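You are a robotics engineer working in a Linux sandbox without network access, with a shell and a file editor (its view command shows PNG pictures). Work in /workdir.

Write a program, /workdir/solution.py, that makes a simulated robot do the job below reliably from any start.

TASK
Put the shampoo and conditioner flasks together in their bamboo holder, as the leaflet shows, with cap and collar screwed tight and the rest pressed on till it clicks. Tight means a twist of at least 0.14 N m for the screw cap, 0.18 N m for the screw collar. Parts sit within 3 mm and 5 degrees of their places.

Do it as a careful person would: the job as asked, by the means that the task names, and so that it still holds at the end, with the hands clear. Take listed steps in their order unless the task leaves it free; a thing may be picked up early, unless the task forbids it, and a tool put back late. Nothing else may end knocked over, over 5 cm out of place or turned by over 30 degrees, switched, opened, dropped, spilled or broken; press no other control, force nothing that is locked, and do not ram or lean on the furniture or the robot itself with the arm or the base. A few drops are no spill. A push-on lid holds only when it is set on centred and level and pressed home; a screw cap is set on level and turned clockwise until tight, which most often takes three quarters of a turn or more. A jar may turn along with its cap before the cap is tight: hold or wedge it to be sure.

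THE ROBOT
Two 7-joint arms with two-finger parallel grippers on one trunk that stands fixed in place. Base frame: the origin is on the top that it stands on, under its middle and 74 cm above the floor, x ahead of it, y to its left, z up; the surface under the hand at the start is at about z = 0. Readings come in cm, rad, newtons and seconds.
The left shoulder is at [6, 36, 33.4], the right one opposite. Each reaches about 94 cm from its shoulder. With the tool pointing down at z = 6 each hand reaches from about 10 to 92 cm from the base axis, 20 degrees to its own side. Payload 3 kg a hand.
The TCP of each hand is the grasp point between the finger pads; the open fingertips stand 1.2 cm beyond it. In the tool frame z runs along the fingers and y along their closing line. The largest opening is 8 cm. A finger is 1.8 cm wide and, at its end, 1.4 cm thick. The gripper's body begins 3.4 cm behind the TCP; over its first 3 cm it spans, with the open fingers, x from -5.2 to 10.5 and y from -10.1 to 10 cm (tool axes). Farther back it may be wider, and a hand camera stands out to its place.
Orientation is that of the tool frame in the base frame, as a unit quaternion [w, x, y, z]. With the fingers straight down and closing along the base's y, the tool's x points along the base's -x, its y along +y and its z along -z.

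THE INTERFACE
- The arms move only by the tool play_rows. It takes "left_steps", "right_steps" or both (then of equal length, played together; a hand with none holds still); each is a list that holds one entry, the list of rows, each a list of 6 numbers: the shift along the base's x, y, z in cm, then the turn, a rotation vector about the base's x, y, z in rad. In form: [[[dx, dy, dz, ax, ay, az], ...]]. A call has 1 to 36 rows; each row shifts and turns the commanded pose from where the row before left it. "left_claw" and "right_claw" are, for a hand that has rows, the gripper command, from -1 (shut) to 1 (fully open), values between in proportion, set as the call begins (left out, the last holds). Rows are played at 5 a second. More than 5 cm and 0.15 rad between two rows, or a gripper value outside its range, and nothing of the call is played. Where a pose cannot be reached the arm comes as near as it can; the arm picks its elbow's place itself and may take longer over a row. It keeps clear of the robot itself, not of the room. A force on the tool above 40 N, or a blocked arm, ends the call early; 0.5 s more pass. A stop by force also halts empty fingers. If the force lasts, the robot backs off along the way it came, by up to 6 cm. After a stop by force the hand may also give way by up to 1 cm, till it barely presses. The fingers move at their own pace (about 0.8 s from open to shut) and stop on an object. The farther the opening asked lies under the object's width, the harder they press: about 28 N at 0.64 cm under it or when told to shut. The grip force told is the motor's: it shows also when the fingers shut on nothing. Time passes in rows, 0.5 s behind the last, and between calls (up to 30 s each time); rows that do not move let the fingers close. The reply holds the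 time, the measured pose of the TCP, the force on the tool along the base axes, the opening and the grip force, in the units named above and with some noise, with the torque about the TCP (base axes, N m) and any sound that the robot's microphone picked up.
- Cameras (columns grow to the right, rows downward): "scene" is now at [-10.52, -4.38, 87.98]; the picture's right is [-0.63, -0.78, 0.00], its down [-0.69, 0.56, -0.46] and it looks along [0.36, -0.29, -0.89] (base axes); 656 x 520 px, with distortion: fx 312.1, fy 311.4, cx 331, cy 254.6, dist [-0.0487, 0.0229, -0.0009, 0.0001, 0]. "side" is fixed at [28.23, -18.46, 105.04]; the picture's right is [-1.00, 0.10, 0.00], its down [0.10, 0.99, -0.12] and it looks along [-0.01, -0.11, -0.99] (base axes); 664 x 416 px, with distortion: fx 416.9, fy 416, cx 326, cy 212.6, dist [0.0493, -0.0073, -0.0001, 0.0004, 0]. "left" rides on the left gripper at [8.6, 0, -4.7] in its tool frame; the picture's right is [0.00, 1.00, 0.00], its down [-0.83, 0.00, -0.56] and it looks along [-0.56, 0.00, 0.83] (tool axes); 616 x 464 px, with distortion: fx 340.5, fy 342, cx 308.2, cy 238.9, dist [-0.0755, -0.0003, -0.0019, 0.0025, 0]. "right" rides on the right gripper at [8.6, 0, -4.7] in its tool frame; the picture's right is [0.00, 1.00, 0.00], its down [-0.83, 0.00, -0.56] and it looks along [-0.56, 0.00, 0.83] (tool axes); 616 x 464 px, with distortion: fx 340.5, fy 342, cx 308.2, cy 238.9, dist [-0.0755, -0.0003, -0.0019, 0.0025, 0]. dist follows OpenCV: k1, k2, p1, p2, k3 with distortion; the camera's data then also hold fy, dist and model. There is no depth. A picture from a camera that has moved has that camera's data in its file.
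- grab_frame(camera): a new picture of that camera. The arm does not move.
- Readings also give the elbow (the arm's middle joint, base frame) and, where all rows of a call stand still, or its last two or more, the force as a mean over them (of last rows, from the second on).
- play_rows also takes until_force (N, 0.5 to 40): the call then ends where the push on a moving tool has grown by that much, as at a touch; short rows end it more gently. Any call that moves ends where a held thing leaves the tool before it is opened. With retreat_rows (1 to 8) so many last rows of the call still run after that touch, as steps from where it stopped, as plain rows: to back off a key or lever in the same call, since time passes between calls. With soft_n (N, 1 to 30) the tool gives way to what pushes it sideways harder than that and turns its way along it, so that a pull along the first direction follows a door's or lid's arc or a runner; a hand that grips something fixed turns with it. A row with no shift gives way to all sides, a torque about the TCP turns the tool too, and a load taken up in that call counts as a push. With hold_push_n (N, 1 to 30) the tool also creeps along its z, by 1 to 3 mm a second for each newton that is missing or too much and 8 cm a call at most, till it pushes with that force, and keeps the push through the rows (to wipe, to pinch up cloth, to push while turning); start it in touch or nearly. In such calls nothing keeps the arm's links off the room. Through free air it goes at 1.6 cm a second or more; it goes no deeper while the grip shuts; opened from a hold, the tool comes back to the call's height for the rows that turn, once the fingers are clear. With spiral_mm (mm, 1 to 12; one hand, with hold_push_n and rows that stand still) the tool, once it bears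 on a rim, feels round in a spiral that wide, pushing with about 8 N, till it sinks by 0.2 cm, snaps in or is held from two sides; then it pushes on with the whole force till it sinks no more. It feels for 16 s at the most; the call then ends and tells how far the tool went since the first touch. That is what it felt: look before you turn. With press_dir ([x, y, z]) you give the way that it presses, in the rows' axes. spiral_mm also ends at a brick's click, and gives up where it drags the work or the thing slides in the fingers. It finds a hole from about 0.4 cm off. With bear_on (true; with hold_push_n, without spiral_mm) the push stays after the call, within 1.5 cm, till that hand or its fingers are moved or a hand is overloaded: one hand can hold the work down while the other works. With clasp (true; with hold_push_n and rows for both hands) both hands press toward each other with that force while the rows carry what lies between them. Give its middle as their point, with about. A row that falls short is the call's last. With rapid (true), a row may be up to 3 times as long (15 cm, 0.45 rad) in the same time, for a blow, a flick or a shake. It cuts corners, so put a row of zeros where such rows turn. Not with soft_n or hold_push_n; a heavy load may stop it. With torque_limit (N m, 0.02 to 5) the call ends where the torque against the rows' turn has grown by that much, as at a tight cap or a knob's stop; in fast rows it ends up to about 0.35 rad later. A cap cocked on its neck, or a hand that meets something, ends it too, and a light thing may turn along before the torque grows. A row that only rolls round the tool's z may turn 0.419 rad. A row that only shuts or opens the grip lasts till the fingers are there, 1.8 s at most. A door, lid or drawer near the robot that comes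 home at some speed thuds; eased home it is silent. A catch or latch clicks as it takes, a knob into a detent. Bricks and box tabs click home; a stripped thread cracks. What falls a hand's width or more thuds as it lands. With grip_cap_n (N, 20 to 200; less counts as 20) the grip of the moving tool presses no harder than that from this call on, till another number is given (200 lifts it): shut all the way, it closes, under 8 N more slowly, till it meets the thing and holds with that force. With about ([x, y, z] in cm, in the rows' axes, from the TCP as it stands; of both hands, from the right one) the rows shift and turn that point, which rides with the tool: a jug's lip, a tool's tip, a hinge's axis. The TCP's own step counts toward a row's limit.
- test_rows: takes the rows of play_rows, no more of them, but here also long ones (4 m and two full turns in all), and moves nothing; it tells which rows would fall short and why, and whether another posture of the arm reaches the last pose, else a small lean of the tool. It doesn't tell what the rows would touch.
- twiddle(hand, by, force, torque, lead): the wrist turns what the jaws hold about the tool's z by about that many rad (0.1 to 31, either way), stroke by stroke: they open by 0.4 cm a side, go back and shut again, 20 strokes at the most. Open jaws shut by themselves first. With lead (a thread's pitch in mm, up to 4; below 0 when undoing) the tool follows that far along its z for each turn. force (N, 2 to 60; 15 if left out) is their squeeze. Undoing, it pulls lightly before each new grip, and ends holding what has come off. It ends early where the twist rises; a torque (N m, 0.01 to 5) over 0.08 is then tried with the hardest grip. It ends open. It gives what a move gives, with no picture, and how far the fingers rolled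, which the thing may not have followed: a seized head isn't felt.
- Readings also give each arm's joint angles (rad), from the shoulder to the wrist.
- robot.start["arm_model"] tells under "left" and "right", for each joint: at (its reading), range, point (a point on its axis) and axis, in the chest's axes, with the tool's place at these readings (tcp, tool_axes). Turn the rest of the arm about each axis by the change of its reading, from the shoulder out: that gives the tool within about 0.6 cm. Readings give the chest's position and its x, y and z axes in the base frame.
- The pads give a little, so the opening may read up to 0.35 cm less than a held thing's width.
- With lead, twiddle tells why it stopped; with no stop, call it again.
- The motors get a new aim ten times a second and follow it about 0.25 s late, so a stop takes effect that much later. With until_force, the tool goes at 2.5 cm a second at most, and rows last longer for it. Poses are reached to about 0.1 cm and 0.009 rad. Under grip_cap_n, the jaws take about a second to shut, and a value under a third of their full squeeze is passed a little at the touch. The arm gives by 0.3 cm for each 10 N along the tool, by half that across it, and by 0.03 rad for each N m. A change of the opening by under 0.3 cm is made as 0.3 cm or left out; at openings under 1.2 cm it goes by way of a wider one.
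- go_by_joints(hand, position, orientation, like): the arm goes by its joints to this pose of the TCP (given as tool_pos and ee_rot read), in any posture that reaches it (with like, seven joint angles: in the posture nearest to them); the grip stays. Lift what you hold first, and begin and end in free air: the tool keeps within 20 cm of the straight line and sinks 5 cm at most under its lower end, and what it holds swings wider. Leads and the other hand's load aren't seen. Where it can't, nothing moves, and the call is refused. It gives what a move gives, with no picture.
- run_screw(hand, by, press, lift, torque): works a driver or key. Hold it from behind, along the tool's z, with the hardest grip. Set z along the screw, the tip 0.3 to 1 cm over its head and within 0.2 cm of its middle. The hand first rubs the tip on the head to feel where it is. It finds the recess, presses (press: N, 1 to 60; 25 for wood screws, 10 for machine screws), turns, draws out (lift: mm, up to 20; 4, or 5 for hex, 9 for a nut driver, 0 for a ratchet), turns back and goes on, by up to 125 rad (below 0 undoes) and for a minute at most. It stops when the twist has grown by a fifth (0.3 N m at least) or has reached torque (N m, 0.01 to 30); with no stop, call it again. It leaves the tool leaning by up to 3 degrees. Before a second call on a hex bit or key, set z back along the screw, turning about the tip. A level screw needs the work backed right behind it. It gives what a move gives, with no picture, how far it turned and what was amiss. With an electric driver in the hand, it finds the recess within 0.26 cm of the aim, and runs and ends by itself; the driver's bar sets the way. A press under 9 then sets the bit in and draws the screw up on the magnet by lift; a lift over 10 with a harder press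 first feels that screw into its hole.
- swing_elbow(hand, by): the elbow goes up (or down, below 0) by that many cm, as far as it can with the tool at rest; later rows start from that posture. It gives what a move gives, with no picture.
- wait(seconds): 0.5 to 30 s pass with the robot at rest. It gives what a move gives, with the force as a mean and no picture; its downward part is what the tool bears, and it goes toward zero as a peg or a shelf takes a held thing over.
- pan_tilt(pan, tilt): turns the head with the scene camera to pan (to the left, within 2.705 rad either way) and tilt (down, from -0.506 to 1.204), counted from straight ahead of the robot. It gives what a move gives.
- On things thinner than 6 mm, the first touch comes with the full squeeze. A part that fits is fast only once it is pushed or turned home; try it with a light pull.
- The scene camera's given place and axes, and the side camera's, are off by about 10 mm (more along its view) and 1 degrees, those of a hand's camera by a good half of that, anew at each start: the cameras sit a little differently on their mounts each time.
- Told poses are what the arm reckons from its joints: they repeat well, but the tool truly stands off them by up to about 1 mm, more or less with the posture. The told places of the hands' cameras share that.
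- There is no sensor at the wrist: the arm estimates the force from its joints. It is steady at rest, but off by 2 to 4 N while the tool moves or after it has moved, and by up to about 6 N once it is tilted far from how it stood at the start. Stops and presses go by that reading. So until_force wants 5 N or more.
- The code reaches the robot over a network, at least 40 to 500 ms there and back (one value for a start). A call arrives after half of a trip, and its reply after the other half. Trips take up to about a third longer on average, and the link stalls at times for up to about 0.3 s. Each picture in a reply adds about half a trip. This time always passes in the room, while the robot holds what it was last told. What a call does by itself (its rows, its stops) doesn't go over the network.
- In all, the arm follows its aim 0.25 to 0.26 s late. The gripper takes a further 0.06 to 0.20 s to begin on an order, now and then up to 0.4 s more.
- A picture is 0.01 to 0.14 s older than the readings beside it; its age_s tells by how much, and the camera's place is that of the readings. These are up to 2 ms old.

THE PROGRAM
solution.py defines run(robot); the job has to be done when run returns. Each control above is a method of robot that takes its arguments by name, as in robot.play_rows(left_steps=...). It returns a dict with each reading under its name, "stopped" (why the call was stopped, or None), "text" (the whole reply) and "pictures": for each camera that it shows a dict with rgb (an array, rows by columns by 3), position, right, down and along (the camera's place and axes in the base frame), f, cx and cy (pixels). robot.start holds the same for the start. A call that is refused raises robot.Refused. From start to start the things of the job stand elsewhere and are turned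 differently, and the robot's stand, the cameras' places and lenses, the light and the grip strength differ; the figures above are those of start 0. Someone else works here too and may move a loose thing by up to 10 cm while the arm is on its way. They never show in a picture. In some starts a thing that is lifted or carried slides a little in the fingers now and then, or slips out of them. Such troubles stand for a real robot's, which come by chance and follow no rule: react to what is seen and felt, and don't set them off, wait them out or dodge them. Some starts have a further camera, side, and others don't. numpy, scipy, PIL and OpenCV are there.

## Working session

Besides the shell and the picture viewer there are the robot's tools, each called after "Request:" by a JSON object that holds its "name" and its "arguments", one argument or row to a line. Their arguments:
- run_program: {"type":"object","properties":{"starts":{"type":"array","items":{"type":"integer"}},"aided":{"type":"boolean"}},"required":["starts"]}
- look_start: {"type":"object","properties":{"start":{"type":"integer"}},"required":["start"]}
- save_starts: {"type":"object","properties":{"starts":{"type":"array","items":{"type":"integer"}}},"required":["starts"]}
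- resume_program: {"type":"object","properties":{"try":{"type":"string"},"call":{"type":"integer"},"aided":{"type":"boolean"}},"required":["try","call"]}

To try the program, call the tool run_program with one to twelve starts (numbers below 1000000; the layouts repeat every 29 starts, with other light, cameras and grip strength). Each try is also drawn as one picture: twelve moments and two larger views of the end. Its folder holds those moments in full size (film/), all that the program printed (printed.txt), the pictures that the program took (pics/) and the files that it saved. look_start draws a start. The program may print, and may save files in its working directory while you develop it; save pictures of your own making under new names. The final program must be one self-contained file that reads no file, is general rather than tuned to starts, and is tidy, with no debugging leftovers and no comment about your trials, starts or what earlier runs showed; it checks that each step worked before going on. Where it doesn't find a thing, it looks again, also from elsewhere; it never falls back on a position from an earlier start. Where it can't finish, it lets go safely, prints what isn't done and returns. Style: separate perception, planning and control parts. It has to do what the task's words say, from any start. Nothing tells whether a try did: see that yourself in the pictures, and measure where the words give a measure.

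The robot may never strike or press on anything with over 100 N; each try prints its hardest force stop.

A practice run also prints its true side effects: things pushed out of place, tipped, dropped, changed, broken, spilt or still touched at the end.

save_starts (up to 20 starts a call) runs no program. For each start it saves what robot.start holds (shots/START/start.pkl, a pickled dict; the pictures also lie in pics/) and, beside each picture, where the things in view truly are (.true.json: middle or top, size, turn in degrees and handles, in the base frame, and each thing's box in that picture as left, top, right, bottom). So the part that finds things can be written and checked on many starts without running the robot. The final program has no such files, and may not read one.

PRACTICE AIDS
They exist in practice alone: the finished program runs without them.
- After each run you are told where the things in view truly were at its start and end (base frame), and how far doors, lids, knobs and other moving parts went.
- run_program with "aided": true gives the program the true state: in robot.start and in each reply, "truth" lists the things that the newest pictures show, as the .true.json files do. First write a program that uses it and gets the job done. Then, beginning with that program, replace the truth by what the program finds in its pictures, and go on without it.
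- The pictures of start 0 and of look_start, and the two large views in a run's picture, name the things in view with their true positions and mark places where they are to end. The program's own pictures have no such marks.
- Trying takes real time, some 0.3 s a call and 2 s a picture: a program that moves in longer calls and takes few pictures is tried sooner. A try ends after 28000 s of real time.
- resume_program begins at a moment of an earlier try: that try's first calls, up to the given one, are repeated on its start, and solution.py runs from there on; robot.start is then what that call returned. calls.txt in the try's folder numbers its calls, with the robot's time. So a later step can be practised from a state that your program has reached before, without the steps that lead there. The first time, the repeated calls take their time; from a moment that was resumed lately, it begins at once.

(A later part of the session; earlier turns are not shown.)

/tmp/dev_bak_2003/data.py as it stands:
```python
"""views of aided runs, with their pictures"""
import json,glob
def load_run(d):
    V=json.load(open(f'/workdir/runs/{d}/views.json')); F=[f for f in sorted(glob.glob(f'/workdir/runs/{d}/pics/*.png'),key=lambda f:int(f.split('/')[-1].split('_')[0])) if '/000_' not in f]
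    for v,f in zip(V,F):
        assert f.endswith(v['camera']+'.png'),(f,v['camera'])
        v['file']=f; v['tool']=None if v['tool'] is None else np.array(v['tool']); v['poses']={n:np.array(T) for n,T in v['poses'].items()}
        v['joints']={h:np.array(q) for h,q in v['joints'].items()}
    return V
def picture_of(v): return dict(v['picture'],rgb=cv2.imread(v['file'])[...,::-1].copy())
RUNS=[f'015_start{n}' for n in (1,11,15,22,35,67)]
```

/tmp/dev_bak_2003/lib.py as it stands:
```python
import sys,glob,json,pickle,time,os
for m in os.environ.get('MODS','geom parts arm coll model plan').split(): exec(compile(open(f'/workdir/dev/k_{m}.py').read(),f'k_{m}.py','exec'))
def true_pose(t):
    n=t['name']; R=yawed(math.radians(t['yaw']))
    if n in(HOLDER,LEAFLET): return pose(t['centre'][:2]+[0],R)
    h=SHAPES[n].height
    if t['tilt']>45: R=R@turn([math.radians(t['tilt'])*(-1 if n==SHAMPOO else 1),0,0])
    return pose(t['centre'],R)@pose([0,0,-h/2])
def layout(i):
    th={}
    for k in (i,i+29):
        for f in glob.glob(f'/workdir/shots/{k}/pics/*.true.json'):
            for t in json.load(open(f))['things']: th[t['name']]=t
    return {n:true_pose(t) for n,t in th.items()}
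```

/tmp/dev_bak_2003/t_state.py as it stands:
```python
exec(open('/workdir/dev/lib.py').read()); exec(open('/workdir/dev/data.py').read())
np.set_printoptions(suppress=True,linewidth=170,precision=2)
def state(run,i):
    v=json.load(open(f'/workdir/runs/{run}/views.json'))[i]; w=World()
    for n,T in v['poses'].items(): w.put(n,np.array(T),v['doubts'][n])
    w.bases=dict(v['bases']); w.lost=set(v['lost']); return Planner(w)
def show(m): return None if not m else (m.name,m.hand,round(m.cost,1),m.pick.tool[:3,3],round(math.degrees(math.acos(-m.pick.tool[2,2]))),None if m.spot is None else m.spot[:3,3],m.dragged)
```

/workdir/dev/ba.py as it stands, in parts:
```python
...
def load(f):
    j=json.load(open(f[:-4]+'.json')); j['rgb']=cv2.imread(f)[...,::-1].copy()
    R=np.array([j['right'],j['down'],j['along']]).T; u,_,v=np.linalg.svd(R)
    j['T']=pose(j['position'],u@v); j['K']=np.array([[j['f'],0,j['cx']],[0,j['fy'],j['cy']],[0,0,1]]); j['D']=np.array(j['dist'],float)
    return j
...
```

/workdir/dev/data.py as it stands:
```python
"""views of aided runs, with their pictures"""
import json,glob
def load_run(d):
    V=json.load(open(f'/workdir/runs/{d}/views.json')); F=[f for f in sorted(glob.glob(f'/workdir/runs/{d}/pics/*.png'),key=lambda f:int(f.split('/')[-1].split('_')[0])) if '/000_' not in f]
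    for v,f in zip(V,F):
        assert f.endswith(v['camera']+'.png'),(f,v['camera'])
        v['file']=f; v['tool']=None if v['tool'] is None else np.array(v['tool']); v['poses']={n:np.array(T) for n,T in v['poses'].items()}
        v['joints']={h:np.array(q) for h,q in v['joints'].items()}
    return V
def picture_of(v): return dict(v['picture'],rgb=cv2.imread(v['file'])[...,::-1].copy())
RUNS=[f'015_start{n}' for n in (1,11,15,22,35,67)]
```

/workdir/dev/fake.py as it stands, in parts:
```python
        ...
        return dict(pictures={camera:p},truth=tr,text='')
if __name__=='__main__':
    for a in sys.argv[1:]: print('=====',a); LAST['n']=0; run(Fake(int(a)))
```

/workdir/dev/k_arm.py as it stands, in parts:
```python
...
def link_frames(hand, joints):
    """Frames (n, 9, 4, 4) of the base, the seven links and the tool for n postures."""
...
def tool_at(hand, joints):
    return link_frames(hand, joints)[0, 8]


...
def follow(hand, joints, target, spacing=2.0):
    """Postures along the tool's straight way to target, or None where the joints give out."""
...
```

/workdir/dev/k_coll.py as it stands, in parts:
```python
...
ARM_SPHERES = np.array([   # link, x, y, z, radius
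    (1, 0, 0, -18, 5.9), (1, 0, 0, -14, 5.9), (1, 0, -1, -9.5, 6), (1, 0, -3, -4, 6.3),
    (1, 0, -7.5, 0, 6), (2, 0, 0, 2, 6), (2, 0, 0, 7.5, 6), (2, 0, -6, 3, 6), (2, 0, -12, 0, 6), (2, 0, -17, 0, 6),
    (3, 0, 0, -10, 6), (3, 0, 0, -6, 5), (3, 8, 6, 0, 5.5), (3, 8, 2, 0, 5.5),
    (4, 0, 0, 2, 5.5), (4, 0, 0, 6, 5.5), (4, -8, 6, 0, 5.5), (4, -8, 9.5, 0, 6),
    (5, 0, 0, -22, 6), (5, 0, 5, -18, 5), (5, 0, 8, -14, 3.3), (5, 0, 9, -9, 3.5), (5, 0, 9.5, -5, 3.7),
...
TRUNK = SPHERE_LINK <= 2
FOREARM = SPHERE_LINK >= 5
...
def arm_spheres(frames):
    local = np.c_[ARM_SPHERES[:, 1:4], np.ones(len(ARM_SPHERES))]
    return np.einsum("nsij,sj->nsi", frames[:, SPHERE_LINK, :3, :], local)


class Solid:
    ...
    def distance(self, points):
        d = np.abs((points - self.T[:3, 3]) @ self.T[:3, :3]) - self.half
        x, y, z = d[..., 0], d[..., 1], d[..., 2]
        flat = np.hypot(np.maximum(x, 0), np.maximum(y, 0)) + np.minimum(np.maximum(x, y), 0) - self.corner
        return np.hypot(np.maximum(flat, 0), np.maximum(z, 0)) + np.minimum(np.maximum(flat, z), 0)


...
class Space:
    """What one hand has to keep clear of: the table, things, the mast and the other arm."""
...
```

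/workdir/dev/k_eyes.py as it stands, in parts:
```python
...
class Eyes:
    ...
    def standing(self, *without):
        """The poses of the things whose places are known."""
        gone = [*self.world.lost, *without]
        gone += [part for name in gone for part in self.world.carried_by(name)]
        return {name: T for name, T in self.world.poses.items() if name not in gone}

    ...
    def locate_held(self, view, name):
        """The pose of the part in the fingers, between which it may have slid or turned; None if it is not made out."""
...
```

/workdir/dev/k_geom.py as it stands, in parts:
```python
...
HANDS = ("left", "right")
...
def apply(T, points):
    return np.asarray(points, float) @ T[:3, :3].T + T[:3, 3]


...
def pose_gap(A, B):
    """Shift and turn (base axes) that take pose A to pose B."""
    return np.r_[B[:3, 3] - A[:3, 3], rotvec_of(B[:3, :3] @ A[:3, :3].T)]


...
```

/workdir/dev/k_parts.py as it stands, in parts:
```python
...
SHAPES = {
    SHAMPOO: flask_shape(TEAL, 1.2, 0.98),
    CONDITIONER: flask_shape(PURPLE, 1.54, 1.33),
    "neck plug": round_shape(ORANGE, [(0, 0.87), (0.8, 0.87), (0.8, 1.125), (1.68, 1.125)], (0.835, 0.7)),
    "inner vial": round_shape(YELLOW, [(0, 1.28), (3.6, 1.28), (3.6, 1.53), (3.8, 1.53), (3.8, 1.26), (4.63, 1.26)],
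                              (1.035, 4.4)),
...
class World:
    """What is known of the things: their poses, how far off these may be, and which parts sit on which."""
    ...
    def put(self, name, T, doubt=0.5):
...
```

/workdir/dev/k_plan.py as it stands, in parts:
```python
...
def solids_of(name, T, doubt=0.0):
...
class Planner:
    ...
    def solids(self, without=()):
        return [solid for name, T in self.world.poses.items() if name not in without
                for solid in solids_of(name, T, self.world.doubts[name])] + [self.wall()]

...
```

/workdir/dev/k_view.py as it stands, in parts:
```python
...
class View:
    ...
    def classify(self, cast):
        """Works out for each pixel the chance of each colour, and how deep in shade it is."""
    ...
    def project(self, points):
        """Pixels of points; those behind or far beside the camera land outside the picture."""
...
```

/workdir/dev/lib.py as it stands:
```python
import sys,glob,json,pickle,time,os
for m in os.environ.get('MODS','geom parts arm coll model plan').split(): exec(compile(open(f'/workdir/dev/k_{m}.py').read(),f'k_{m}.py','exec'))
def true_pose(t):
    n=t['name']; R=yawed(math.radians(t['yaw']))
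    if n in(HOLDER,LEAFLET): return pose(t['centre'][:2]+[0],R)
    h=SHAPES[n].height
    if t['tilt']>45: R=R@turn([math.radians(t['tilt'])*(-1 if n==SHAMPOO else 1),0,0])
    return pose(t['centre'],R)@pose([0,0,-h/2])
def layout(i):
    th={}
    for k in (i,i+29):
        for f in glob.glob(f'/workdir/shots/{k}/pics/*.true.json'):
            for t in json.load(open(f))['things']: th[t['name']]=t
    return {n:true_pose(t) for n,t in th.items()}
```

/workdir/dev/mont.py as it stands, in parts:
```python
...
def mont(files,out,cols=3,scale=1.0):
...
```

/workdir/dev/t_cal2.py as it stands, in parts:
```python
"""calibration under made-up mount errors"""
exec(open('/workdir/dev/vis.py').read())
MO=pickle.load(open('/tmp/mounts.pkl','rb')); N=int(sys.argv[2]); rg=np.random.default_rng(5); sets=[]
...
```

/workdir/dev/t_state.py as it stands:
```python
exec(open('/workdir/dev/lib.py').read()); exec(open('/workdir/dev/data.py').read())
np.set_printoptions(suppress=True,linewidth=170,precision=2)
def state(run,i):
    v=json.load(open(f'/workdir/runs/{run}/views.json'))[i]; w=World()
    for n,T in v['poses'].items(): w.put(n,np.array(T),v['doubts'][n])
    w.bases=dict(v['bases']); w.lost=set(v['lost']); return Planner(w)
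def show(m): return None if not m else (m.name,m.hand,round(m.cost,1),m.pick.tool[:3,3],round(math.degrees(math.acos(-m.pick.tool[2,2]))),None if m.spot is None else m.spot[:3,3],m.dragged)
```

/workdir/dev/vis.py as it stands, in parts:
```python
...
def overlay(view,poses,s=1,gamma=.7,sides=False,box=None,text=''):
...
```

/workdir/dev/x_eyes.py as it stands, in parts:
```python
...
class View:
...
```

```bash
cd /workdir; grep -h "leant\|touched\|rubbed" runs/01*/log.txt runs/01[0-7]*/printed.txt | cut -c1-250; cat > /tmp/s.py <<'E'
exec(open('/workdir/dev/t_state.py').read())
c=json.load(open('/workdir/runs/018_start116/calls.json'))
p=state('018_start116',12)
for i in (34,36,37,38,44,45,47):
    n,k,r=c[i]
    if 'left_joint angles' not in r: continue
    q=np.array(r['left_joint angles']); o=np.array(r['right_joint angles']); print(i,n,q,o,r['left_tool_pos'],r['left_elbow'])
    cen=arm_spheres(link_frames('left',q))[0]; rad=ARM_SPHERES[:,4]
    sp=Space('left',p.solids(['screw cap']),o); names=[n for n,T in p.world.poses.items() if n!='screw cap' for s in solids_of(n,T)]+['wall']+['mast%d'%i for i in range(4)]+['foot']*6
    L=[(float((s.distance(cen)-rad)[~TRUNK].min()),nm,ARM_SPHERES[~TRUNK][(s.distance(cen)-rad)[~TRUNK].argmin()],cen[~TRUNK][(s.distance(cen)-rad)[~TRUNK].argmin()]) for s,nm in zip(sp.solids,names)]
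    for l in sorted(L,key=lambda l:l[0])[:3]: print('    ',round(l[0],2),*l[1:])
    d=np.linalg.norm(cen[:,None]-sp.other[:,:3],axis=-1)-rad[:,None]-sp.other[:,3]; print('     other',d.min().round(2))
E
OMP_NUM_THREADS=1 python3 /tmp/s.py; cat dev/mast.py | head -30
```

```text
  #37 play_rows left {'until_force': 14.0} t=93.5 p=[13.43, -23.37, 4.7] F=[0.3, 0.8, -0.8] o=4.39 stopped in row 6 (left hand): the arm was blocked; the commanded pose is now the measured one ['the left forearm leant on something, up to 21 N']
34 go_by_joints [ 1.56  0.41  0.    2.33  0.81 -0.02 -0.78] [-2.06  0.5  -0.05  1.5   0.02  1.2  -0.81] [13.15, -20.75, 10.48] [6.2, 15.69, 58.99]
     1.75 mast2 [  5.   0.   5. -18.   5.] [ 2.91 -3.21 44.86]
     6.92 shampoo flask [7.  0.  0.  7.  4.8] [ 12.92 -15.19  23.01]
     7.06 shampoo flask [7.  0.  0.  7.  4.8] [ 12.92 -15.19  23.01]
     other 9.27
36 play_rows [ 1.44  0.56  0.13  2.23  0.82 -0.09 -0.83] [-2.06  0.5  -0.05  1.5   0.02  1.2  -0.81] [13.46, -22.44, 6.37] [8.08, 12.4, 55.89]
     3.39 mast2 [  5.   0.   5. -18.   5.] [ 4.23 -6.06 41.21]
     4.89 shampoo flask [7.  0.  0.  7.  4.8] [ 13.29 -16.88  18.87]
     6.0 shampoo flask [7.  0.  0.  7.  4.8] [ 13.29 -16.88  18.87]
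     other 8.38
37 play_rows [ 1.24  0.63  0.05  2.15 -0.98 -0.09  0.74] [-2.06  0.5  -0.05  1.5   0.02  1.2  -0.81] [13.43, -23.37, 4.7] [13.8, 11.9, 54.0]
     -0.58 shampoo flask [5.  0.  4.5 0.  5.5] [15.42 -6.1  19.7 ]
     0.53 shampoo flask [5.  0.  7.5 0.  5.8] [13.13 -4.35 18.88]
     4.5 mast1 [5.  0.  7.5 0.  5.8] [13.13 -4.35 18.88]
     other 9.02
38 play_rows [ 0.93  0.37  0.37  2.37 -0.85  0.02  0.56] [-2.06  0.5  -0.05  1.5   0.02  1.2  -0.81] [13.3, -19.62, 12.9] [14.69, 19.3, 60.09]
     5.96 mast2 [5.  0.  7.5 0.  5.8] [11.   -0.77 27.1 ]
     8.1 shampoo flask [7.  0.  0.  7.  4.8] [ 13.14 -14.    25.4 ]
     8.48 shampoo flask [7.  0.  0.  7.  4.8] [ 13.14 -14.    25.4 ]
     other 12.03
44 play_rows [ 0.83  0.65  0.64  2.22  0.73 -0.03 -1.49] [-2.06  0.5  -0.05  1.5   0.02  1.2  -0.81] [14.7, -22.46, 6.08] [19.0, 14.62, 54.52]
     3.48 shampoo flask [7.  0.  0.  7.  4.8] [ 17.82 -16.48  18.04]
     4.34 shampoo flask [7.  0.  0.  7.  4.8] [ 17.82 -16.48  18.04]
     8.33 foot [7.  0.  0.  7.  4.8] [ 17.82 -16.48  18.04]
     other 8.81
45 play_rows [ 0.89  0.79  0.6   2.12  0.69 -0.08 -1.49] [-2.06  0.5  -0.05  1.5   0.02  1.2  -0.81] [13.7, -24.57, 2.38] [19.59, 11.92, 50.78]
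     3.24 shampoo flask [6. 0. 0. 0. 5.] [ 10.98 -10.86  19.97]
     3.62 shampoo flask [6. 0. 0. 0. 5.] [ 10.98 -10.86  19.97]
     5.53 flask holder [7.  0.  0.  7.  4.8] [ 16.87 -18.53  14.23]
     other 7.45
47 play_rows [ 0.87  0.8   0.62  2.13  0.69 -0.1  -1.5 ] [-2.06  0.5  -0.05  1.5   0.02  1.2  -0.81] [13.79, -24.36, 2.3] [19.92, 12.0, 50.69]
     3.05 shampoo flask [6. 0. 0. 0. 5.] [ 10.98 -10.58  19.83]
     3.42 shampoo flask [6. 0. 0. 0. 5.] [ 10.98 -10.58  19.83]
     5.38 flask holder [7.  0.  0.  7.  4.8] [ 16.96 -18.19  14.12]
     other 7.74
exec(open('/workdir/dev/lib.py').read())
sys.path.insert(0,'/workdir/dev'); from mont import mont
def cam(f):
    d=json.load(open(f[:-4]+'.json')); R=np.c_[d['right'],d['down'],d['along']]; C=pose(d['position'],R)
    C=C@pose([0.035,-0.27,-0.51],turn([.007,-.007,-.011]))
    K=np.array([[d['f'] if 'f' in d else d['fx'],0,d['cx']],[0,d['fy'],d['cy']],[0,0,1]]); return C,K,np.array(d['dist'])
def proj(c,P):
    X=apply(inverse(c[0]),P); return cv2.projectPoints(X,np.zeros(3),np.zeros(3),c[1],c[2])[0][:,0]
def box(T,h):
    s=np.array([[x,y,z] for x in(-1,1) for y in(-1,1) for z in(-1,1)])
    return [apply(T,np.linspace(a*h,b*h,8)) for a in s for b in s if (a!=b).sum()==1]
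def ring(r,z): a=np.linspace(0,2*PI,40); return np.c_[r*np.cos(a),r*np.sin(a),0*a+z]
lines=eval(sys.argv[1]); ims=[]
for n,crop in (('034',(230,120)),('040',(40,60)),('043',(180,100)),('037',(90,90))):
    f=f'runs/011_start8/pics/{n}_right.png'; im=cv2.imread(f); im=(255*(im/255.)**.55).astype(np.uint8); im=cv2.resize(im,None,fx=2,fy=2); c=cam(f)
    for L in lines: cv2.polylines(im,[(proj(c,L)*2+.5).astype(np.int32)],False,(0,255,0),1)
    ims.append(im[crop[1]*2:crop[1]*2+560,crop[0]*2:crop[0]*2+680])
mont(ims,'/tmp/m.png',2,1)
```

View /workdir/runs/018_start116/film.png

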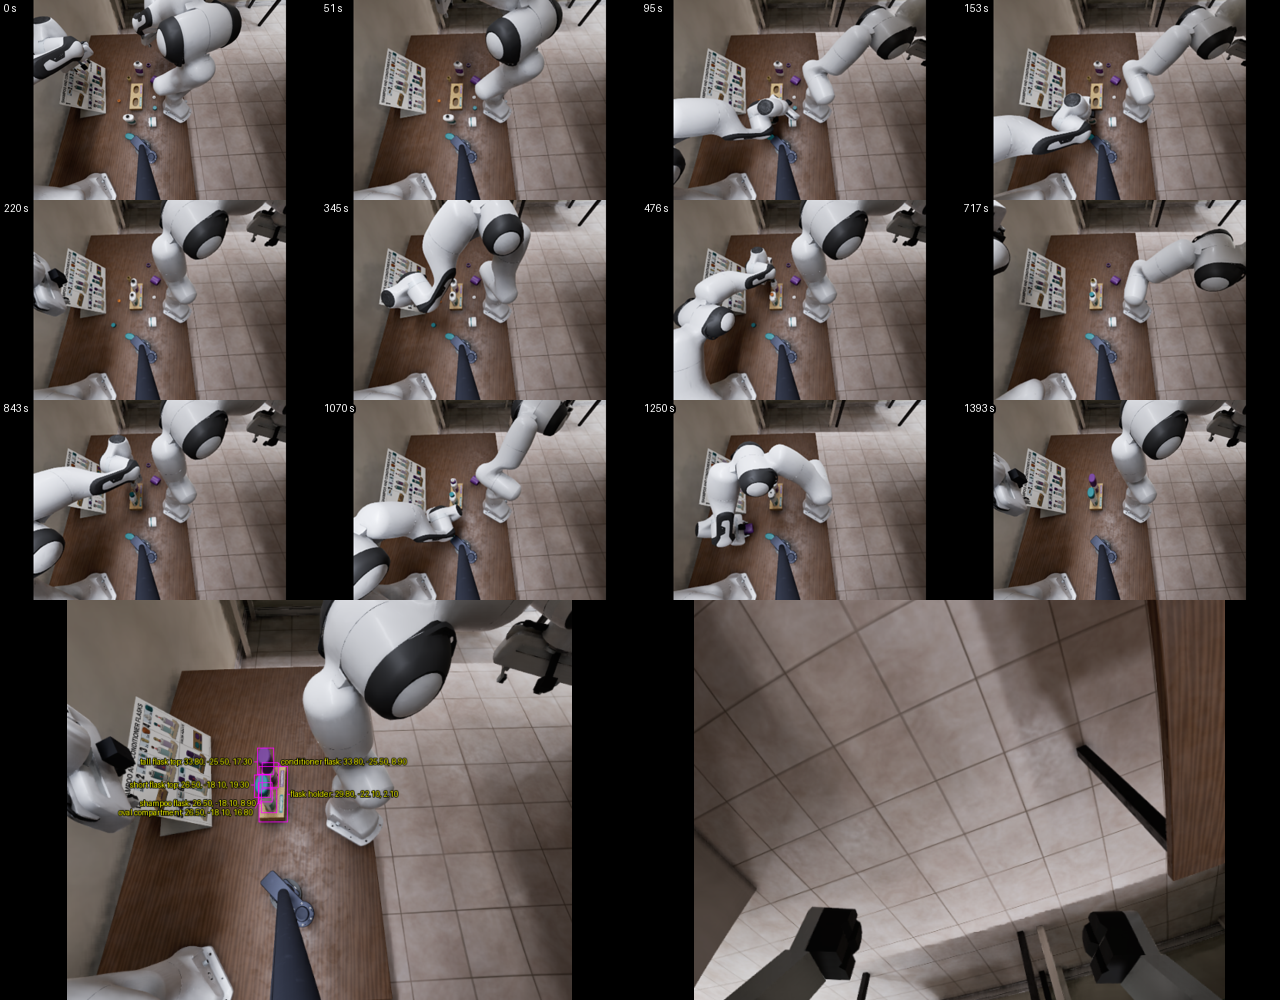

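```bash
cd /workdir; cat > /tmp/s.py <<'E'
exec(open('/workdir/dev/t_state.py').read())
R=[]
for f in sorted(glob.glob('runs/01[5-8]_*/calls.json')):
    c=json.load(open(f)); st=None
    for i,(n,k,r) in enumerate(c):
        if n in('play_rows','twiddle') and st and isinstance(r,dict):
            for h in HANDS:
                if h+'_steps' not in k and k.get('hand')!=h: continue
                q0=np.array(st[h+'_joint angles']); q1=np.array(r[h+'_joint angles']); T=tool_at(h,q1); d=pose_gap(tool_at(h,q0),T)
                if np.linalg.norm(d[:3])>13 or abs(q1-q0).max()<.05: continue
                w=follow(h,q0,T)
                if w is None: continue
                e=np.linalg.norm(arm_spheres(link_frames(h,w[-1]))-arm_spheres(link_frames(h,q1)),axis=-1)[0]
                R.append((e[FOREARM].max(),e.max(),f[5:-11],i,n,np.linalg.norm(d[:3]),q0,q1))
        if isinstance(r,dict) and 'left_joint angles' in r: st=r
R.sort(key=lambda r:-r[0]); print(len(R),np.percentile([r[0] for r in R],[50,90,99,99.9]))
for r in R[:28]: print(f'{r[0]:.1f} {r[1]:.1f}',*r[2:5],f'{r[5]:.1f}',r[6],r[7])
q6=np.array([r[6][5] for r in R]); e=np.array([r[0] for r in R])
for a,b in((-.6,-.3),(-.3,-.1),(-.1,.1),(.1,.3),(.3,.5),(.5,1),(1,2),(2,3.2)):
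    m=(q6>a)&(q6<b); print(a,b,m.sum(),np.percentile(e[m],[50,90,100]) if m.any() else '')
E
OMP_NUM_THREADS=1 python3 /tmp/s.py
```

```text
3464 [0.06 0.26 2.09 8.19]
18.0 18.0 018_start116 37 play_rows 1.9 [ 1.44  0.56  0.13  2.23  0.82 -0.09 -0.83] [ 1.24  0.63  0.05  2.15 -0.98 -0.09  0.74]
12.9 17.7 015_start22 246 twiddle 0.6 [-0.48 -0.76  1.24  2.81  0.97  0.92 -1.22] [ 0.19 -0.34  0.47  2.88  0.3   0.57 -0.8 ]
12.5 17.8 017_start105 323 play_rows 6.2 [ 1.1  -0.61 -0.61  2.52 -0.36  1.18  2.04] [ 1.12 -0.64 -0.78  2.55 -0.5   1.13  1.23]
9.0 9.0 017_start102 102 play_rows 10.9 [ 0.51  0.26  0.73  2.45  2.13 -0.27 -1.01] [ 0.46  0.22  0.79  2.45  1.45 -0.03 -0.99]
7.3 7.3 018_start102 161 play_rows 10.7 [ 0.53  0.24  0.69  2.46  2.15 -0.25 -1.03] [ 0.24  0.27  1.01  2.46  1.42 -0.11 -0.99]
4.8 6.1 018_start119 387 play_rows 7.9 [ 0.08  0.16  0.92  2.85 -0.62  0.24 -2.32] [ 0.33 -0.27  0.85  2.87  0.09  0.5  -2.83]
4.8 6.2 018_start22 183 twiddle 0.7 [-0.34 -0.58  1.08  2.83  0.76  0.77 -0.04] [ 0.44 -0.31  0.19  2.89  0.08  0.56 -1.71]
4.3 5.7 018_start121 318 twiddle 0.6 [ 0.97  0.7   0.13  1.46 -0.11  0.98 -2.1 ] [ 0.74  0.75  0.44  1.46 -0.36  1.01 -1.62]
4.1 5.4 018_start121 254 twiddle 0.6 [ 0.92  0.43  0.24  1.9  -0.13  0.83 -2.23] [ 0.65  0.5   0.53  1.89 -0.32  0.85 -1.43]
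3.7 4.9 018_start102 303 twiddle 0.5 [ 0.99  0.33  0.19  2.07 -0.09  0.76 -0.61] [ 0.37  0.49  0.85  2.05 -0.52  0.84 -2.72]
3.6 4.8 015_start11 234 twiddle 0.5 [ 0.91  1.    0.71  1.12 -0.62  1.23 -0.46] [ 1.06  0.92  0.43  1.14 -0.37  1.16 -0.81]
3.5 4.6 017_start105 242 twiddle 0.4 [ 0.96  0.8   0.21  1.28 -0.17  1.08 -2.  ] [ 1.    0.79  0.15  1.31 -0.14  1.04  0.13]
3.2 4.2 018_start116 486 twiddle 0.6 [ 0.98  0.56  0.2   1.7  -0.13  0.89 -1.4 ] [ 0.82  0.59  0.38  1.71 -0.27  0.89 -0.69]
3.0 3.9 018_start126 395 twiddle 0.5 [ 0.94  0.31  0.23  2.09 -0.11  0.75 -0.67] [ 0.39  0.43  0.8   2.09 -0.45  0.78 -2.57]
2.9 3.8 015_start1 247 twiddle 0.5 [ 1.04  0.42  0.14  1.92 -0.08  0.81 -0.65] [ 0.7   0.49  0.51  1.91 -0.31  0.84 -1.1 ]
2.9 3.7 017_start103 287 twiddle 0.7 [ 0.91  0.48  0.15  1.83 -0.09  0.83 -1.04] [ 0.74  0.51  0.35  1.83 -0.22  0.84 -0.47]
2.8 3.7 015_start11 313 twiddle 0.5 [ 1.12  0.68  0.11  1.5  -0.09  0.98 -0.79] [ 1.01  0.68  0.24  1.52 -0.18  0.95 -0.06]
2.8 3.6 018_start124 281 twiddle 0.6 [ 0.96  0.38  0.17  1.97 -0.08  0.8  -0.87] [ 0.7   0.42  0.44  1.98 -0.24  0.79 -0.59]
2.8 3.6 015_start1 195 twiddle 0.5 [ 1.12  0.65  0.18  1.53 -0.14  0.96 -1.03] [ 1.05  0.67  0.27  1.54 -0.2   0.96 -0.07]
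2.8 3.6 018_start117 402 twiddle 0.3 [ 1.01  0.43  0.17  1.92 -0.09  0.8  -0.92] [ 0.84  0.45  0.35  1.93 -0.2   0.8  -0.19]
2.7 3.6 018_start118 237 twiddle 0.5 [ 1.09  0.85  0.11  1.18 -0.08  1.12 -0.86] [ 0.93  0.88  0.35  1.19 -0.28  1.12 -0.74]
2.7 3.6 018_start22 242 twiddle 0.7 [ 0.94  0.64  0.14  1.57 -0.1   0.94 -0.61] [ 0.69  0.69  0.45  1.57 -0.34  0.96 -0.93]
2.7 3.5 016_start35 220 twiddle 0.5 [ 0.89  0.68  0.09  1.48 -0.07  0.99 -0.97] [ 0.85  0.69  0.15  1.48 -0.14  0.99  0.04]
2.7 3.5 015_start35 165 twiddle 0.5 [ 0.88  0.68  0.1   1.49 -0.07  0.98 -0.97] [ 0.81  0.69  0.18  1.49 -0.14  0.97 -0.07]
2.6 3.5 017_start11 326 twiddle 0.7 [ 0.89  1.03  0.76  1.1  -0.66  1.24 -0.7 ] [ 0.84  1.07  0.85  1.1  -0.76  1.26  0.27]
2.6 3.4 018_start119 375 twiddle 0.4 [ 0.96  0.63  0.17  1.58 -0.12  0.95 -0.68] [ 0.77  0.66  0.39  1.58 -0.28  0.95 -0.57]
2.6 3.3 018_start119 435 twiddle 0.5 [ 0.96  0.36  0.19  2.02 -0.08  0.77 -0.87] [ 0.77  0.39  0.39  2.02 -0.2   0.77 -0.15]
2.5 3.3 018_start126 573 twiddle 0.6 [ 0.99  0.59  0.15  1.65 -0.09  0.92 -0.74] [ 0.74  0.65  0.45  1.64 -0.34  0.95 -1.13]
-0.6 -0.3 29 [0.12 0.41 0.59]
-0.3 -0.1 19 [0.08 2.86 8.95]
-0.1 0.1 61 [ 0.07  0.22 17.96]
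0.1 0.3 322 [0.06 0.25 4.85]
0.3 0.5 417 [0.07 0.45 2.04]
0.5 1 1505 [ 0.06  0.25 12.92]
1 2 1081 [ 0.05  0.2  12.46]
2 3.2 18 [0.03 0.05 0.05]
```

```bash
cd /workdir; cat dev/k_fit.py; cat dev/k_view.py
```

```text
# --------------------------------------------------------------------------
# Perception: laying outlines on the edges in a picture. Parameters are counted
# in deviations from what was expected; a freedom is the twist for each of them.
# --------------------------------------------------------------------------

Trace = namedtuple("Trace", "slopes weights contrast likeness")
MountFit = namedtuple("MountFit", "mount poses doubt agreement")    # agreement: the share of each picture's outline that fits

MOUNT_DOUBT = np.array([0.6] * 3 + [0.015] * 3)
ARM_DOUBT = 0.04
MOUNT_TRIES = 7


def on_table(shift, spin):
    return np.diag([shift, shift, 0, 0, 0, spin])[[0, 1, 5]]


def twisted(twist, pivot=np.zeros(3)):
    """The motion that shifts by twist[:3] and turns by twist[3:] about the pivot."""
    return pose(pivot + twist[:3], turn(twist[3:])) @ pose(-pivot)


def traced(view, outline, reach, pivot):
    return Trace(view.slopes(outline, pivot), outline.lengths / 12, *view.evidence(outline, reach))


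def best_guess(trace, x):
    """The parameters, among many tried, under which the most pieces lie on edges; x is where the trace was taken."""
    random, reach, best, spread = np.random.default_rng(0), trace.likeness.shape[1] // 2, x, 1.2
    rows = np.arange(len(trace.weights))
    for width in (reach / 8, reach / 12, 0):
        table = cv2.GaussianBlur(trace.likeness, (0, 1), max(width, 0.8), borderType=cv2.BORDER_REPLICATE)
        table = np.c_[table, table.mean(1)] * trace.weights[:, None]
        tried = best + random.normal(0, spread, (400, len(x))) * (np.arange(400) > 0)[:, None]
        columns = np.round((tried - x) @ trace.slopes.T).astype(int) + reach
        columns[(columns < 0) | (columns > 2 * reach)] = -1
        best, spread = tried[(8 * table[rows, columns].sum(1) - (tried ** 2).sum(1) / 2).argmax()], spread / 2.5
    return best


def settled(trace, x, start):
    """Least squares from start on, with each piece drawn to the likeliest edge near it."""
    reach, rows = trace.likeness.shape[1] // 2, np.arange(len(trace.weights))
    before, here, after = trace.contrast[:, :-2], trace.contrast[:, 1:-1], trace.contrast[:, 2:]
    peaks = np.arange(1 - reach, reach) + np.clip((after - before) / (2 * np.maximum(2 * here - before - after, 1e-6)), -1, 1)
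    strength = np.where((here >= before) & (here >= after), trace.likeness[:, 1:-1], 0) ** 2
    for width in (2.0, 1.5, 1.0, 1.0):
        misses = peaks - (trace.slopes @ (start - x))[:, None]
        chances = strength * np.exp(-misses ** 2 / (2 * width ** 2))
        chosen = chances.argmax(1)
        weights = 4 * trace.weights * chances[rows, chosen] / (chances.sum(1) + 0.05) * np.sqrt(strength[rows, chosen])
        information = (trace.slopes.T * weights) @ trace.slopes + np.eye(len(x))
        start = start + np.linalg.solve(information, trace.slopes.T @ (weights * misses[rows, chosen]) - start)
    return start, information


def fitted(view, group, others, pivot, freedom, searches=2):
    """The motion that lays the outline of some things (name: pose) on the picture, and what doubt of it is left."""
    x, information = np.zeros(len(freedom)), np.eye(len(freedom))
    stray = view.scale(pivot) * np.abs(freedom[:, :3]).max()
    for stage in range(searches + 2):
        motion = twisted(x @ freedom, pivot)
        outline = view.outline({name: motion @ T for name, T in group.items()}, others)
        if not len(outline.points):
            break
        reach = int(np.clip(2.5 * stray / (stage + 1), 7, 36)) if stage < searches else 5
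        trace = traced(view, outline, reach, apply(motion, pivot))
        trace = trace._replace(slopes=trace.slopes @ freedom.T)
        x, information = settled(trace, x, best_guess(trace, x) if stage < searches else x)
    return twisted(x @ freedom, pivot), np.sqrt(np.diag(np.linalg.inv(information)))


def best_mount(views, poses):
    """The best of several fits of a camera's mount, begun from different guesses."""
    random, best = np.random.default_rng(0), mount_fit(views, poses, np.zeros(6))
    for attempt in range(MOUNT_TRIES):
        guess = pose_gap(np.eye(4), best.mount) / MOUNT_DOUBT if attempt % 2 == 0 else np.zeros(6)
        fit = mount_fit(views, poses, guess + random.normal(0, 0.8 if attempt % 2 else 0.3, 6))
        best = max(best, fit, key=lambda fit: fit.agreement.sum())
    for view in views:
        view.set_mount(best.mount)
    return best


def mount_fit(views, poses, guess):
    """The camera's place on its mount and the things' poses that fit several pictures."""
    freedom, pivots = on_table(0.7, 0.1), {name: middle_of(name, T) for name, T in poses.items()}
    columns = {key: slice(6 + 3 * i, 9 + 3 * i) for i, key in enumerate([*poses, *views])}
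    x = np.r_[guess, np.zeros(3 * len(columns))]
    for stage, reach in enumerate((24, 14, 8, 5, 5, 5)):
        mount, traces, pulls = twisted(x[:6] * MOUNT_DOUBT), [], []
        now = {name: twisted(x[columns[name]] @ freedom, pivots[name]) @ T for name, T in poses.items()}
        for view in views:
            view.set_mount(mount)
            things = {name: shifted(T, x[columns[view]] * ARM_DOUBT) for name, T in now.items()}
            outlines = {name: view.outline({name: T}, things) for name, T in things.items()}
            for name, outline in {**outlines, **({None: view.pad_outline()} if stage else {})}.items():
                if len(outline.points) < 8:
                    continue
                trace = traced(view, outline, reach, view.eye)
                shift, slopes = trace.slopes[:, :3], np.zeros((len(outline.points), len(x)))
                slopes[:, :6] = -(trace.slopes.reshape(-1, 3) @ view.frame[:3, :3]).reshape(-1, 6) * MOUNT_DOUBT
                own = shift * 0.2
                if name:
                    slopes[:, columns[name]] = view.slopes(outline, middle_of(name, things[name])) @ freedom.T
                    slopes[:, columns[view]] = shift * ARM_DOUBT
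                    own = np.c_[slopes[:, columns[name]], 0.7 * shift @ unit(pivots[name] - view.eye)]
                traces.append(trace._replace(slopes=slopes))
                if stage < 3:
                    alone, zero = trace._replace(slopes=own / (1 + stage / 2)), np.zeros(own.shape[1])
                    pulls.append(alone.slopes @ settled(alone, zero, best_guess(alone, zero))[0])
        trace = joined(traces)
        if pulls:
            x = x + agreed_step(trace, np.concatenate(pulls), x)
        else:
            x, information = settled(trace, x, x)
    outlines = [joined([view.outline(now, {}), view.pad_outline()]) for view in views]
    agreement = [np.average(view.agreement(outline, 1.0)[1], weights=outline.lengths) for view, outline in zip(views, outlines)]
    return MountFit(mount, now, np.sqrt(np.diag(np.linalg.inv(information))[:6]), np.array(agreement))


def agreed_step(trace, pulls, x):
    """The change of the parameters that moves most pieces as far as they are pulled."""
    step = np.zeros(len(x))
    for width in (10, 5, 3, 2):
        trust = trace.weights / (1 + ((trace.slopes @ step - pulls) / width) ** 2) ** 2
        step = np.linalg.solve((trace.slopes.T * trust) @ trace.slopes + np.eye(len(x)), trace.slopes.T @ (trust * pulls) - x)
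    return step


# --------------------------------------------------------------------------
# Perception: one picture
# --------------------------------------------------------------------------

DARK = 12           # pixel values under this are mostly grain
WOOD_TONE = np.array([0.33, -0.28, 0.5])     # log ratios of red and blue to green, and log brightness
COLOUR_ODDS = np.array([     # log odds of each colour against wood, as a polynomial in a pixel's tone
    (9.2, -50.7, -26.7, -0.2, -13.4, 2.3, 0.5, 32.8, -6.5, 6),
    (4, -99.4, -72.2, -0.3, 28.5, -18, -1.1, 42, -12.2, 0.1),
    (0.7, -6.2, 35.7, -2.1, 44.5, 10.7, -0.4, 20.6, 7.5, -6.3),
    (-3.3, -35.2, 4.3, -2.2, 66.3, 21.8, 0.1, 1.1, -3, -23.2),
    (-3.4, -81.4, -69.7, -4.2, 24.1, 8.9, 2.1, 53.6, -26.6, -18.9),
    (-1.7, -71.7, -70.3, 2.3, -0.4, -32.1, 1.6, -9.9, -6.1, 0.9)], np.float32)
COARSE = 4          # pixels to a cell of the robot's depth map
FINGER_PIECES = [((-0.95, 0.95), (0, 1.65), (-0.9, 1.15), 0.0), ((-1.0, 1.0), (0.7, 1.75), (-4.5, -0.5), -0.5)]    # x, y, z, slant
PAD_EDGES = np.array([[(0.88, 0.25, 0.96), (0.88, 0.8, 0.96)], [(0.88, 0.93, 0.75), (0.88, 0.93, -0.4)],
                      [(-0.88, 0.8, -0.53), (-0.88, 0.2, -0.53)]])

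Outline = namedtuple("Outline", "points pixels normals lengths colours")    # colours: left and right; -1 is the background


def relative_change(change, level):
    """A change of colour against the colour there, with hue counting more than brightness."""
    brighter = (change * unit(level)).sum(-1, keepdims=True) * unit(level)
    return (3 * change - 2 * brighter) / np.linalg.norm(level, axis=-1, keepdims=True)


class View:
    """A picture, with where its camera stood and what the robot hides in it."""

    def __init__(self, camera, picture, joints, tool, opening, mount=np.eye(4)):
        self.camera, self.tool, self.opening = camera, tool, opening
        self.lens = np.array([[picture["f"], 0, picture["cx"]], [0, picture.get("fy", picture["f"]), picture["cy"]], [0, 0, 1]])
        self.distortion = np.array(picture.get("dist", np.zeros(5)), float)
        axes = turn(rotvec_of(np.c_[picture["right"], picture["down"], picture["along"]]))
        self.told = pose(picture["position"] if tool is None else tool[:3, 3] + axes @ CAMERA_AXES.T @ CAMERA_PLACE, axes)
        self.image = cv2.GaussianBlur(picture["rgb"].astype(np.float32), (0, 0), 0.7)
        self.size = np.array(self.image.shape[1::-1])
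        logs = np.log(self.image + DARK / 2)
        self.tones = np.dstack([logs[..., 0] - logs[..., 1], logs[..., 2] - logs[..., 1], logs.mean(-1) - 4])
        self.odds, self.lit, self.things = None, None, {}
        self.set_mount(mount)
        self.robot_depth = self.depth_of_robot(joints)[:self.size[1], :self.size[0]]
        self.robot_mask = np.isfinite(self.robot_depth)

    def set_mount(self, mount):
        self.frame = self.told @ mount
        self.eye, self.fingers = self.frame[:3, 3], np.zeros(self.size[::-1], np.uint8)
        for side in () if self.tool is None else (-1, 1):
            for *sides, slant in FINGER_PIECES:
                x, y, z = np.array(np.meshgrid(*sides)).reshape(3, -1)
                self.fill(self.fingers, apply(self.tool, np.c_[x, side * (self.opening / 2 + y + slant * (z - z.max())), z]))

    def depth_of_robot(self, joints):
        cells = np.stack(np.meshgrid(*(np.arange(COARSE // 2, n + COARSE // 2, COARSE) for n in self.size)), -1)
        rays = self.rays(cells)
        depth = np.full(len(rays), np.inf)
        for hand in HANDS:
            frames = link_frames(hand, joints[hand])
            spheres = np.c_[arm_spheres(frames)[0], ARM_SPHERES[:, 4]]
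            gripper = np.c_[placed_spheres(frames[0, 8], tool_spheres(WIDEST)), tool_spheres(WIDEST)[:, 3]]
            for *centre, radius in spheres[~FOREARM] if hand == self.camera else np.vstack([spheres, gripper]):
                along = rays @ (centre - self.eye)
                chord = radius ** 2 + along ** 2 - ((centre - self.eye) ** 2).sum()
                hit = (chord > 0) & (along > 0)
                depth[hit] = np.minimum(depth[hit], along[hit] - np.sqrt(chord[hit]))
        for solid in CAMERA_MAST[:-1] + ARM_FEET:
            along, going = np.zeros(len(rays)), np.arange(len(rays))
            for _ in range(24):
                gap = solid.distance(self.eye + along[going, None] * rays[going])
                along[going] += gap
                depth[going[gap < 0.1]] = np.minimum(depth, along)[going[gap < 0.1]]
                going = going[(gap >= 0.1) & (along[going] < 150)]
        return cv2.resize(depth.reshape(cells.shape[:2]), None, fx=COARSE, fy=COARSE, interpolation=cv2.INTER_NEAREST)

    def cast(self):
        """How far the table's wood is off its usual tone, or None if too little of it is seen in good light."""
        points = np.array([(x, y, 0.0) for x in range(8, 56) for y in range(-44, 45)])
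        tones = self.lookup(self.tones, self.project(points[self.shows(points)])) - WOOD_TONE
        tones = tones[(np.hypot(tones[:, 0], tones[:, 1]) < 0.22) & (np.abs(tones[:, 2]) < 0.7)]
        return np.median(tones, 0) * [1, 1, 0] if len(tones) > 300 else None

    def classify(self, cast):
        """Works out for each pixel the chance of each colour, and how deep in shade it is."""
        u, v, light = np.moveaxis(self.tones - cast.astype(np.float32), -1, 0)
        terms = np.dstack([np.ones_like(u), u, v, light, u * u, v * v, light * light, u * v, u * light, v * light])
        logs = np.dstack([terms @ COLOUR_ODDS.T, np.zeros_like(u)])
        odds = np.exp(logs - logs.max(-1, keepdims=True))
        self.lit = np.clip((light + 1.7) / 0.5, 0, 1)
        self.odds = np.dstack([odds * (self.lit / odds.sum(-1))[..., None], np.clip((1.2 - light) / 2.2, 0, 1)])
        self.odds[..., [YELLOW, BAMBOO]] += 0.6 * self.odds[..., [BAMBOO, YELLOW]]

    def fill(self, mask, points):
        cv2.fillConvexPoly(mask, cv2.convexHull(self.project(points).round().astype(np.int32)), 1)

    def project(self, points):
        """Pixels of points; those behind or far beside the camera land outside the picture."""
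        local = (points - self.eye) @ self.frame[:3, :3]
        x, y = (local[..., i] / np.maximum(local[..., 2], np.hypot(local[..., 0], local[..., 1]) / 1.8 + 1e-6) for i in (0, 1))
        k1, k2, p1, p2, k3 = self.distortion
        r = x * x + y * y
        radial = 1 + r * (k1 + r * (k2 + r * k3))
        u, v = x * radial + 2 * p1 * x * y + p2 * (r + 2 * x * x), y * radial + 2 * p2 * x * y + p1 * (r + 2 * y * y)
        return np.stack([u, v], -1) * np.diag(self.lens)[:2] + self.lens[:2, 2]

    def rays(self, pixels):
        flat = cv2.undistortPoints(np.array(pixels, float).reshape(-1, 1, 2), self.lens, self.distortion)[:, 0]
        return unit(np.c_[flat, np.ones(len(flat))]) @ self.frame[:3, :3].T

    def lookup(self, layer, pixels, *channel):
        u, v = (np.clip(pixels[..., i].round().astype(int), 0, self.size[i] - 1) for i in (0, 1))
        return layer[(v, u, *channel)]

    def shows(self, points, things={}, margin=0.1):
        """Which points lie in the picture and are not hidden by the robot or by things (name: pose)."""
        pixels = self.project(points)
        shown = ((pixels > 3) & (pixels < self.size - 4)).all(1) & (self.lookup(self.fingers, pixels) == 0)
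        shown &= self.lookup(self.robot_depth, pixels) > np.linalg.norm(points - self.eye, axis=1) - 2
        for name, T in things.items():
            shown[shown] = ~MODELS[name].hides(T, self.eye, points[shown], margin)
        return shown

    def coverage(self, points):
        """How surely a small part at each of these points would have been noticed."""
        return (self.scale(points) > 6) * np.mean([self.shows(points + 1.5 * yawed(k * PI / 2)[0], self.things) for k in range(4)], 0) ** 2

    def level_points(self, pixels, height):
        """Where the rays through pixels meet a level plane; far off for those that don't."""
        rays = self.rays(pixels)
        return self.eye + rays * np.abs(self.eye[2] - height) / np.maximum(rays[:, 2:] * np.sign(height - self.eye[2]), 0.01)

    def scale(self, point):
        """Pixels to a cm at a point."""
        return self.lens[0, 0] / np.linalg.norm(point - self.eye, axis=-1)

    def outline(self, group, others):
        """The visible pieces of the contours and creases of some things, with others standing about."""
        things = {**others, **group}
        return joined([self.contours(name, T, {other: X for other, X in things.items() if other != name})
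                       for name, T in group.items()])

    def contours(self, name, T, others):
        model = MODELS[name]
        sight = unit(apply(inverse(T), self.eye) - model.edges.points)
        facing = np.einsum("nsi,ni->ns", model.edges.normals, sight) > 0
        wanted = (facing[:, 0] != facing[:, 1]) | (facing[:, 0] & model.edges.sharp)
        edges, colours = selected(model.edges, wanted), np.where(facing, model.edges.colours, -1)[wanted]
        outline = self.pieces(apply(T, edges.points), edges.spans @ T[:3, :3].T, colours)
        shown = self.shows(outline.points, others) & (outline.lengths > 0.3)
        shown[shown] = ~model.hides(T, self.eye, outline.points[shown], -0.03)
        return selected(outline, shown)

    def pad_outline(self):
        ends = np.concatenate([(PAD_EDGES + [0, self.opening / 2, 0]) * [1, side, 1] for side in (-1, 1)])
        marks = apply(self.tool, np.linspace(ends[:, 0], ends[:, 1], 7))
        points, spans = (marks[1:] + marks[:-1]).reshape(-1, 3) / 2, np.diff(marks, axis=0).reshape(-1, 3)
        return self.pieces(points, spans, np.tile(np.repeat([(SHADE, -1), (-1, SHADE)], len(PAD_EDGES), 0), (6, 1)))

    def pieces(self, points, spans, colours):
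        along = self.project(points + spans / 2) - self.project(points - spans / 2)
        return Outline(points, self.project(points), unit(along[:, ::-1] * [-1, 1]), np.linalg.norm(along, axis=1), colours)

    def evidence(self, outline, reach):
        """For each piece of an outline and each step across it, how much the picture there looks like that edge."""
        steps = np.arange(-reach - 2, reach + 3)
        pixels = outline.pixels[:, None] + steps[:, None] * outline.normals[:, None]
        sideways = (outline.normals[:, ::-1] * [1, -1] * np.minimum(outline.lengths / 3, 2)[:, None])[:, None]
        rgb = np.mean([cv2.remap(self.image, (pixels + k * sideways).astype(np.float32), None, cv2.INTER_LINEAR,
                                 borderMode=cv2.BORDER_REPLICATE) for k in (-1, 0, 1)], 0)
        change, level = rgb[:, 3:-1] - rgb[:, 1:-3], cv2.blur(rgb, (9, 1), borderType=cv2.BORDER_REPLICATE)[:, 2:-2] + DARK
        contrast = np.linalg.norm(relative_change(change, level), axis=-1)
        likeness = contrast / (contrast + 0.25)
        own = np.where(outline.colours < 0, outline.colours[:, ::-1], outline.colours)
        left, right = self.lookup(self.odds, pixels[:, :-4], own[:, :1]), self.lookup(self.odds, pixels[:, 4:], own[:, 1:])
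        open_left, open_right = (outline.colours < 0).T[..., None]
        match = np.where(open_left, right - left / 2, np.where(open_right, left - right / 2, (left + right) / 2))
        return contrast, (likeness * (0.25 + 0.75 * np.maximum(match, 0))).astype(np.float32)

    def ridges(self):
        """The edges that the picture itself shows: their pixels, normals and weights."""
        level = cv2.blur(self.image, (7, 7)) + DARK
        dx, dy = (relative_change(cv2.Sobel(self.image, -1, *order) / 4, level) for order in ((1, 0), (0, 1)))
        xx, yy, xy = (dx * dx).sum(-1), (dy * dy).sum(-1), (dx * dy).sum(-1)
        contrast = np.sqrt((xx + yy + np.hypot(xx - yy, 2 * xy)) / 2)
        rows, columns = np.nonzero(contrast > 0.08 + 3 / level.mean(-1))
        angles = np.arctan2(2 * xy[rows, columns], (xx - yy)[rows, columns]) / 2
        pixels, normals = np.c_[columns, rows], np.c_[np.cos(angles), np.sin(angles)]
        before, here, after = (map_coordinates(contrast, (pixels + k * normals).T[::-1], order=1) for k in (-1, 0, 1))
        pixels = pixels + normals * ((after - before) / (2 * np.maximum(2 * here - before - after, 1e-6)))[:, None]
        crest = (here > before) & (here >= after)
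        return pixels[crest], normals[crest], (here ** 2 / (here ** 2 + 0.06))[crest]

    def agreement(self, outline, width):
        """How much of the picture's edges an outline accounts for, and how surely each of its pieces is there."""
        pixels, normals, weights = self.ridges
        near = ((pixels > outline.pixels.min(0) - 4) & (pixels < outline.pixels.max(0) + 4)).all(1)
        pairs = KDTree(pixels[near]).sparse_distance_matrix(KDTree(outline.pixels), outline.lengths.max() / 2 + 3, output_type="ndarray")
        ridge, piece = pairs["i"], pairs["j"]
        across = ((pixels[near][ridge] - outline.pixels[piece]) * outline.normals[piece]).sum(1)
        hits = np.exp(-across ** 2 / (2 * width ** 2)) * (normals[near][ridge] * outline.normals[piece]).sum(1) ** 8
        hits *= pairs["v"] ** 2 - across ** 2 < (outline.lengths[piece] / 2 + 0.7) ** 2
        accounted, found = np.zeros(near.sum()), np.zeros(len(outline.pixels))
        np.maximum.at(accounted, ridge, hits)
        np.maximum.at(found, piece, hits)
        return accounted @ weights[near], found

    def slopes(self, outline, pivot):
        """How far each piece moves across itself, in pixels, for a shift and for a turn about the pivot."""
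        gradient = np.stack([((self.project(outline.points + step) - outline.pixels) * outline.normals).sum(1)
                             for step in np.eye(3) / 100], 1) * 100
        return np.c_[gradient, np.cross(outline.points - pivot, gradient)]
```

```bash
cd /workdir; cat > dev/t_held.py <<'E'
exec(open('/workdir/dev/vis.py').read())
def rebuild(v):
    M=np.eye(4) if v['mount'] is None else np.array(v['mount']); w=View(v['camera'],picture_of(v),v['joints'],v['tool'],v['opening'],M); w.classify(np.array(v['cast']))
    W=World()
    for n,T in v['poses'].items(): W.put(n,T,v['doubts'][n])
    W.bases=dict(v['bases']); W.lost=set(v['lost']); E=Eyes(W); E.vouched=set(v['vouched'])
    if v['mount'] is not None: E.mounts[v['camera']]=M
    w.things=E.standing(); return w,E
def crop(w,name,T,poses,size=420,text=''):
    p=w.project(apply(T,SHAPES[name].hull))[0] if isinstance(w.project(apply(T,SHAPES[name].hull)),tuple) else w.project(apply(T,SHAPES[name].hull))
    p=p[np.isfinite(p).all(1)]; lo=np.clip(p.min(0)-25,0,None).astype(int); hi=np.minimum(p.max(0)+25,w.image.shape[1::-1]).astype(int)
    im=overlay(w,poses,3,box=(*lo,*hi)); k=size/max(im.shape[:2]); im=cv2.resize(im,None,fx=k,fy=k,interpolation=cv2.INTER_AREA)
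    out=np.zeros((size,size,3),np.uint8); out[:im.shape[0],:im.shape[1]]=im[:size,:size]; cv2.putText(out,text,(4,14),0,.45,(0,255,255),1); return out
if __name__=='__main__':
    ims=[]
    for a in sys.argv[1:]:
        run,i=a.split(':'); v=load_run(run)[int(i)]; w,E=rebuild(v); n=v['held']; T0=E.world.poses[n]; T=E.locate_held(w,n)
        ims+=[crop(w,n,T0,{n:T0},text=a+' prior'),crop(w,n,T0,{n:T if T is not None else T0},text='fit')]
    mont(ims,'/tmp/m.png',4 if len(ims)>2 else 2,1)
E
python3 dev/t_held.py 018_start119:16 018_start119:25 018_start102:67 018_start102:69
```

```text
(no output)
```

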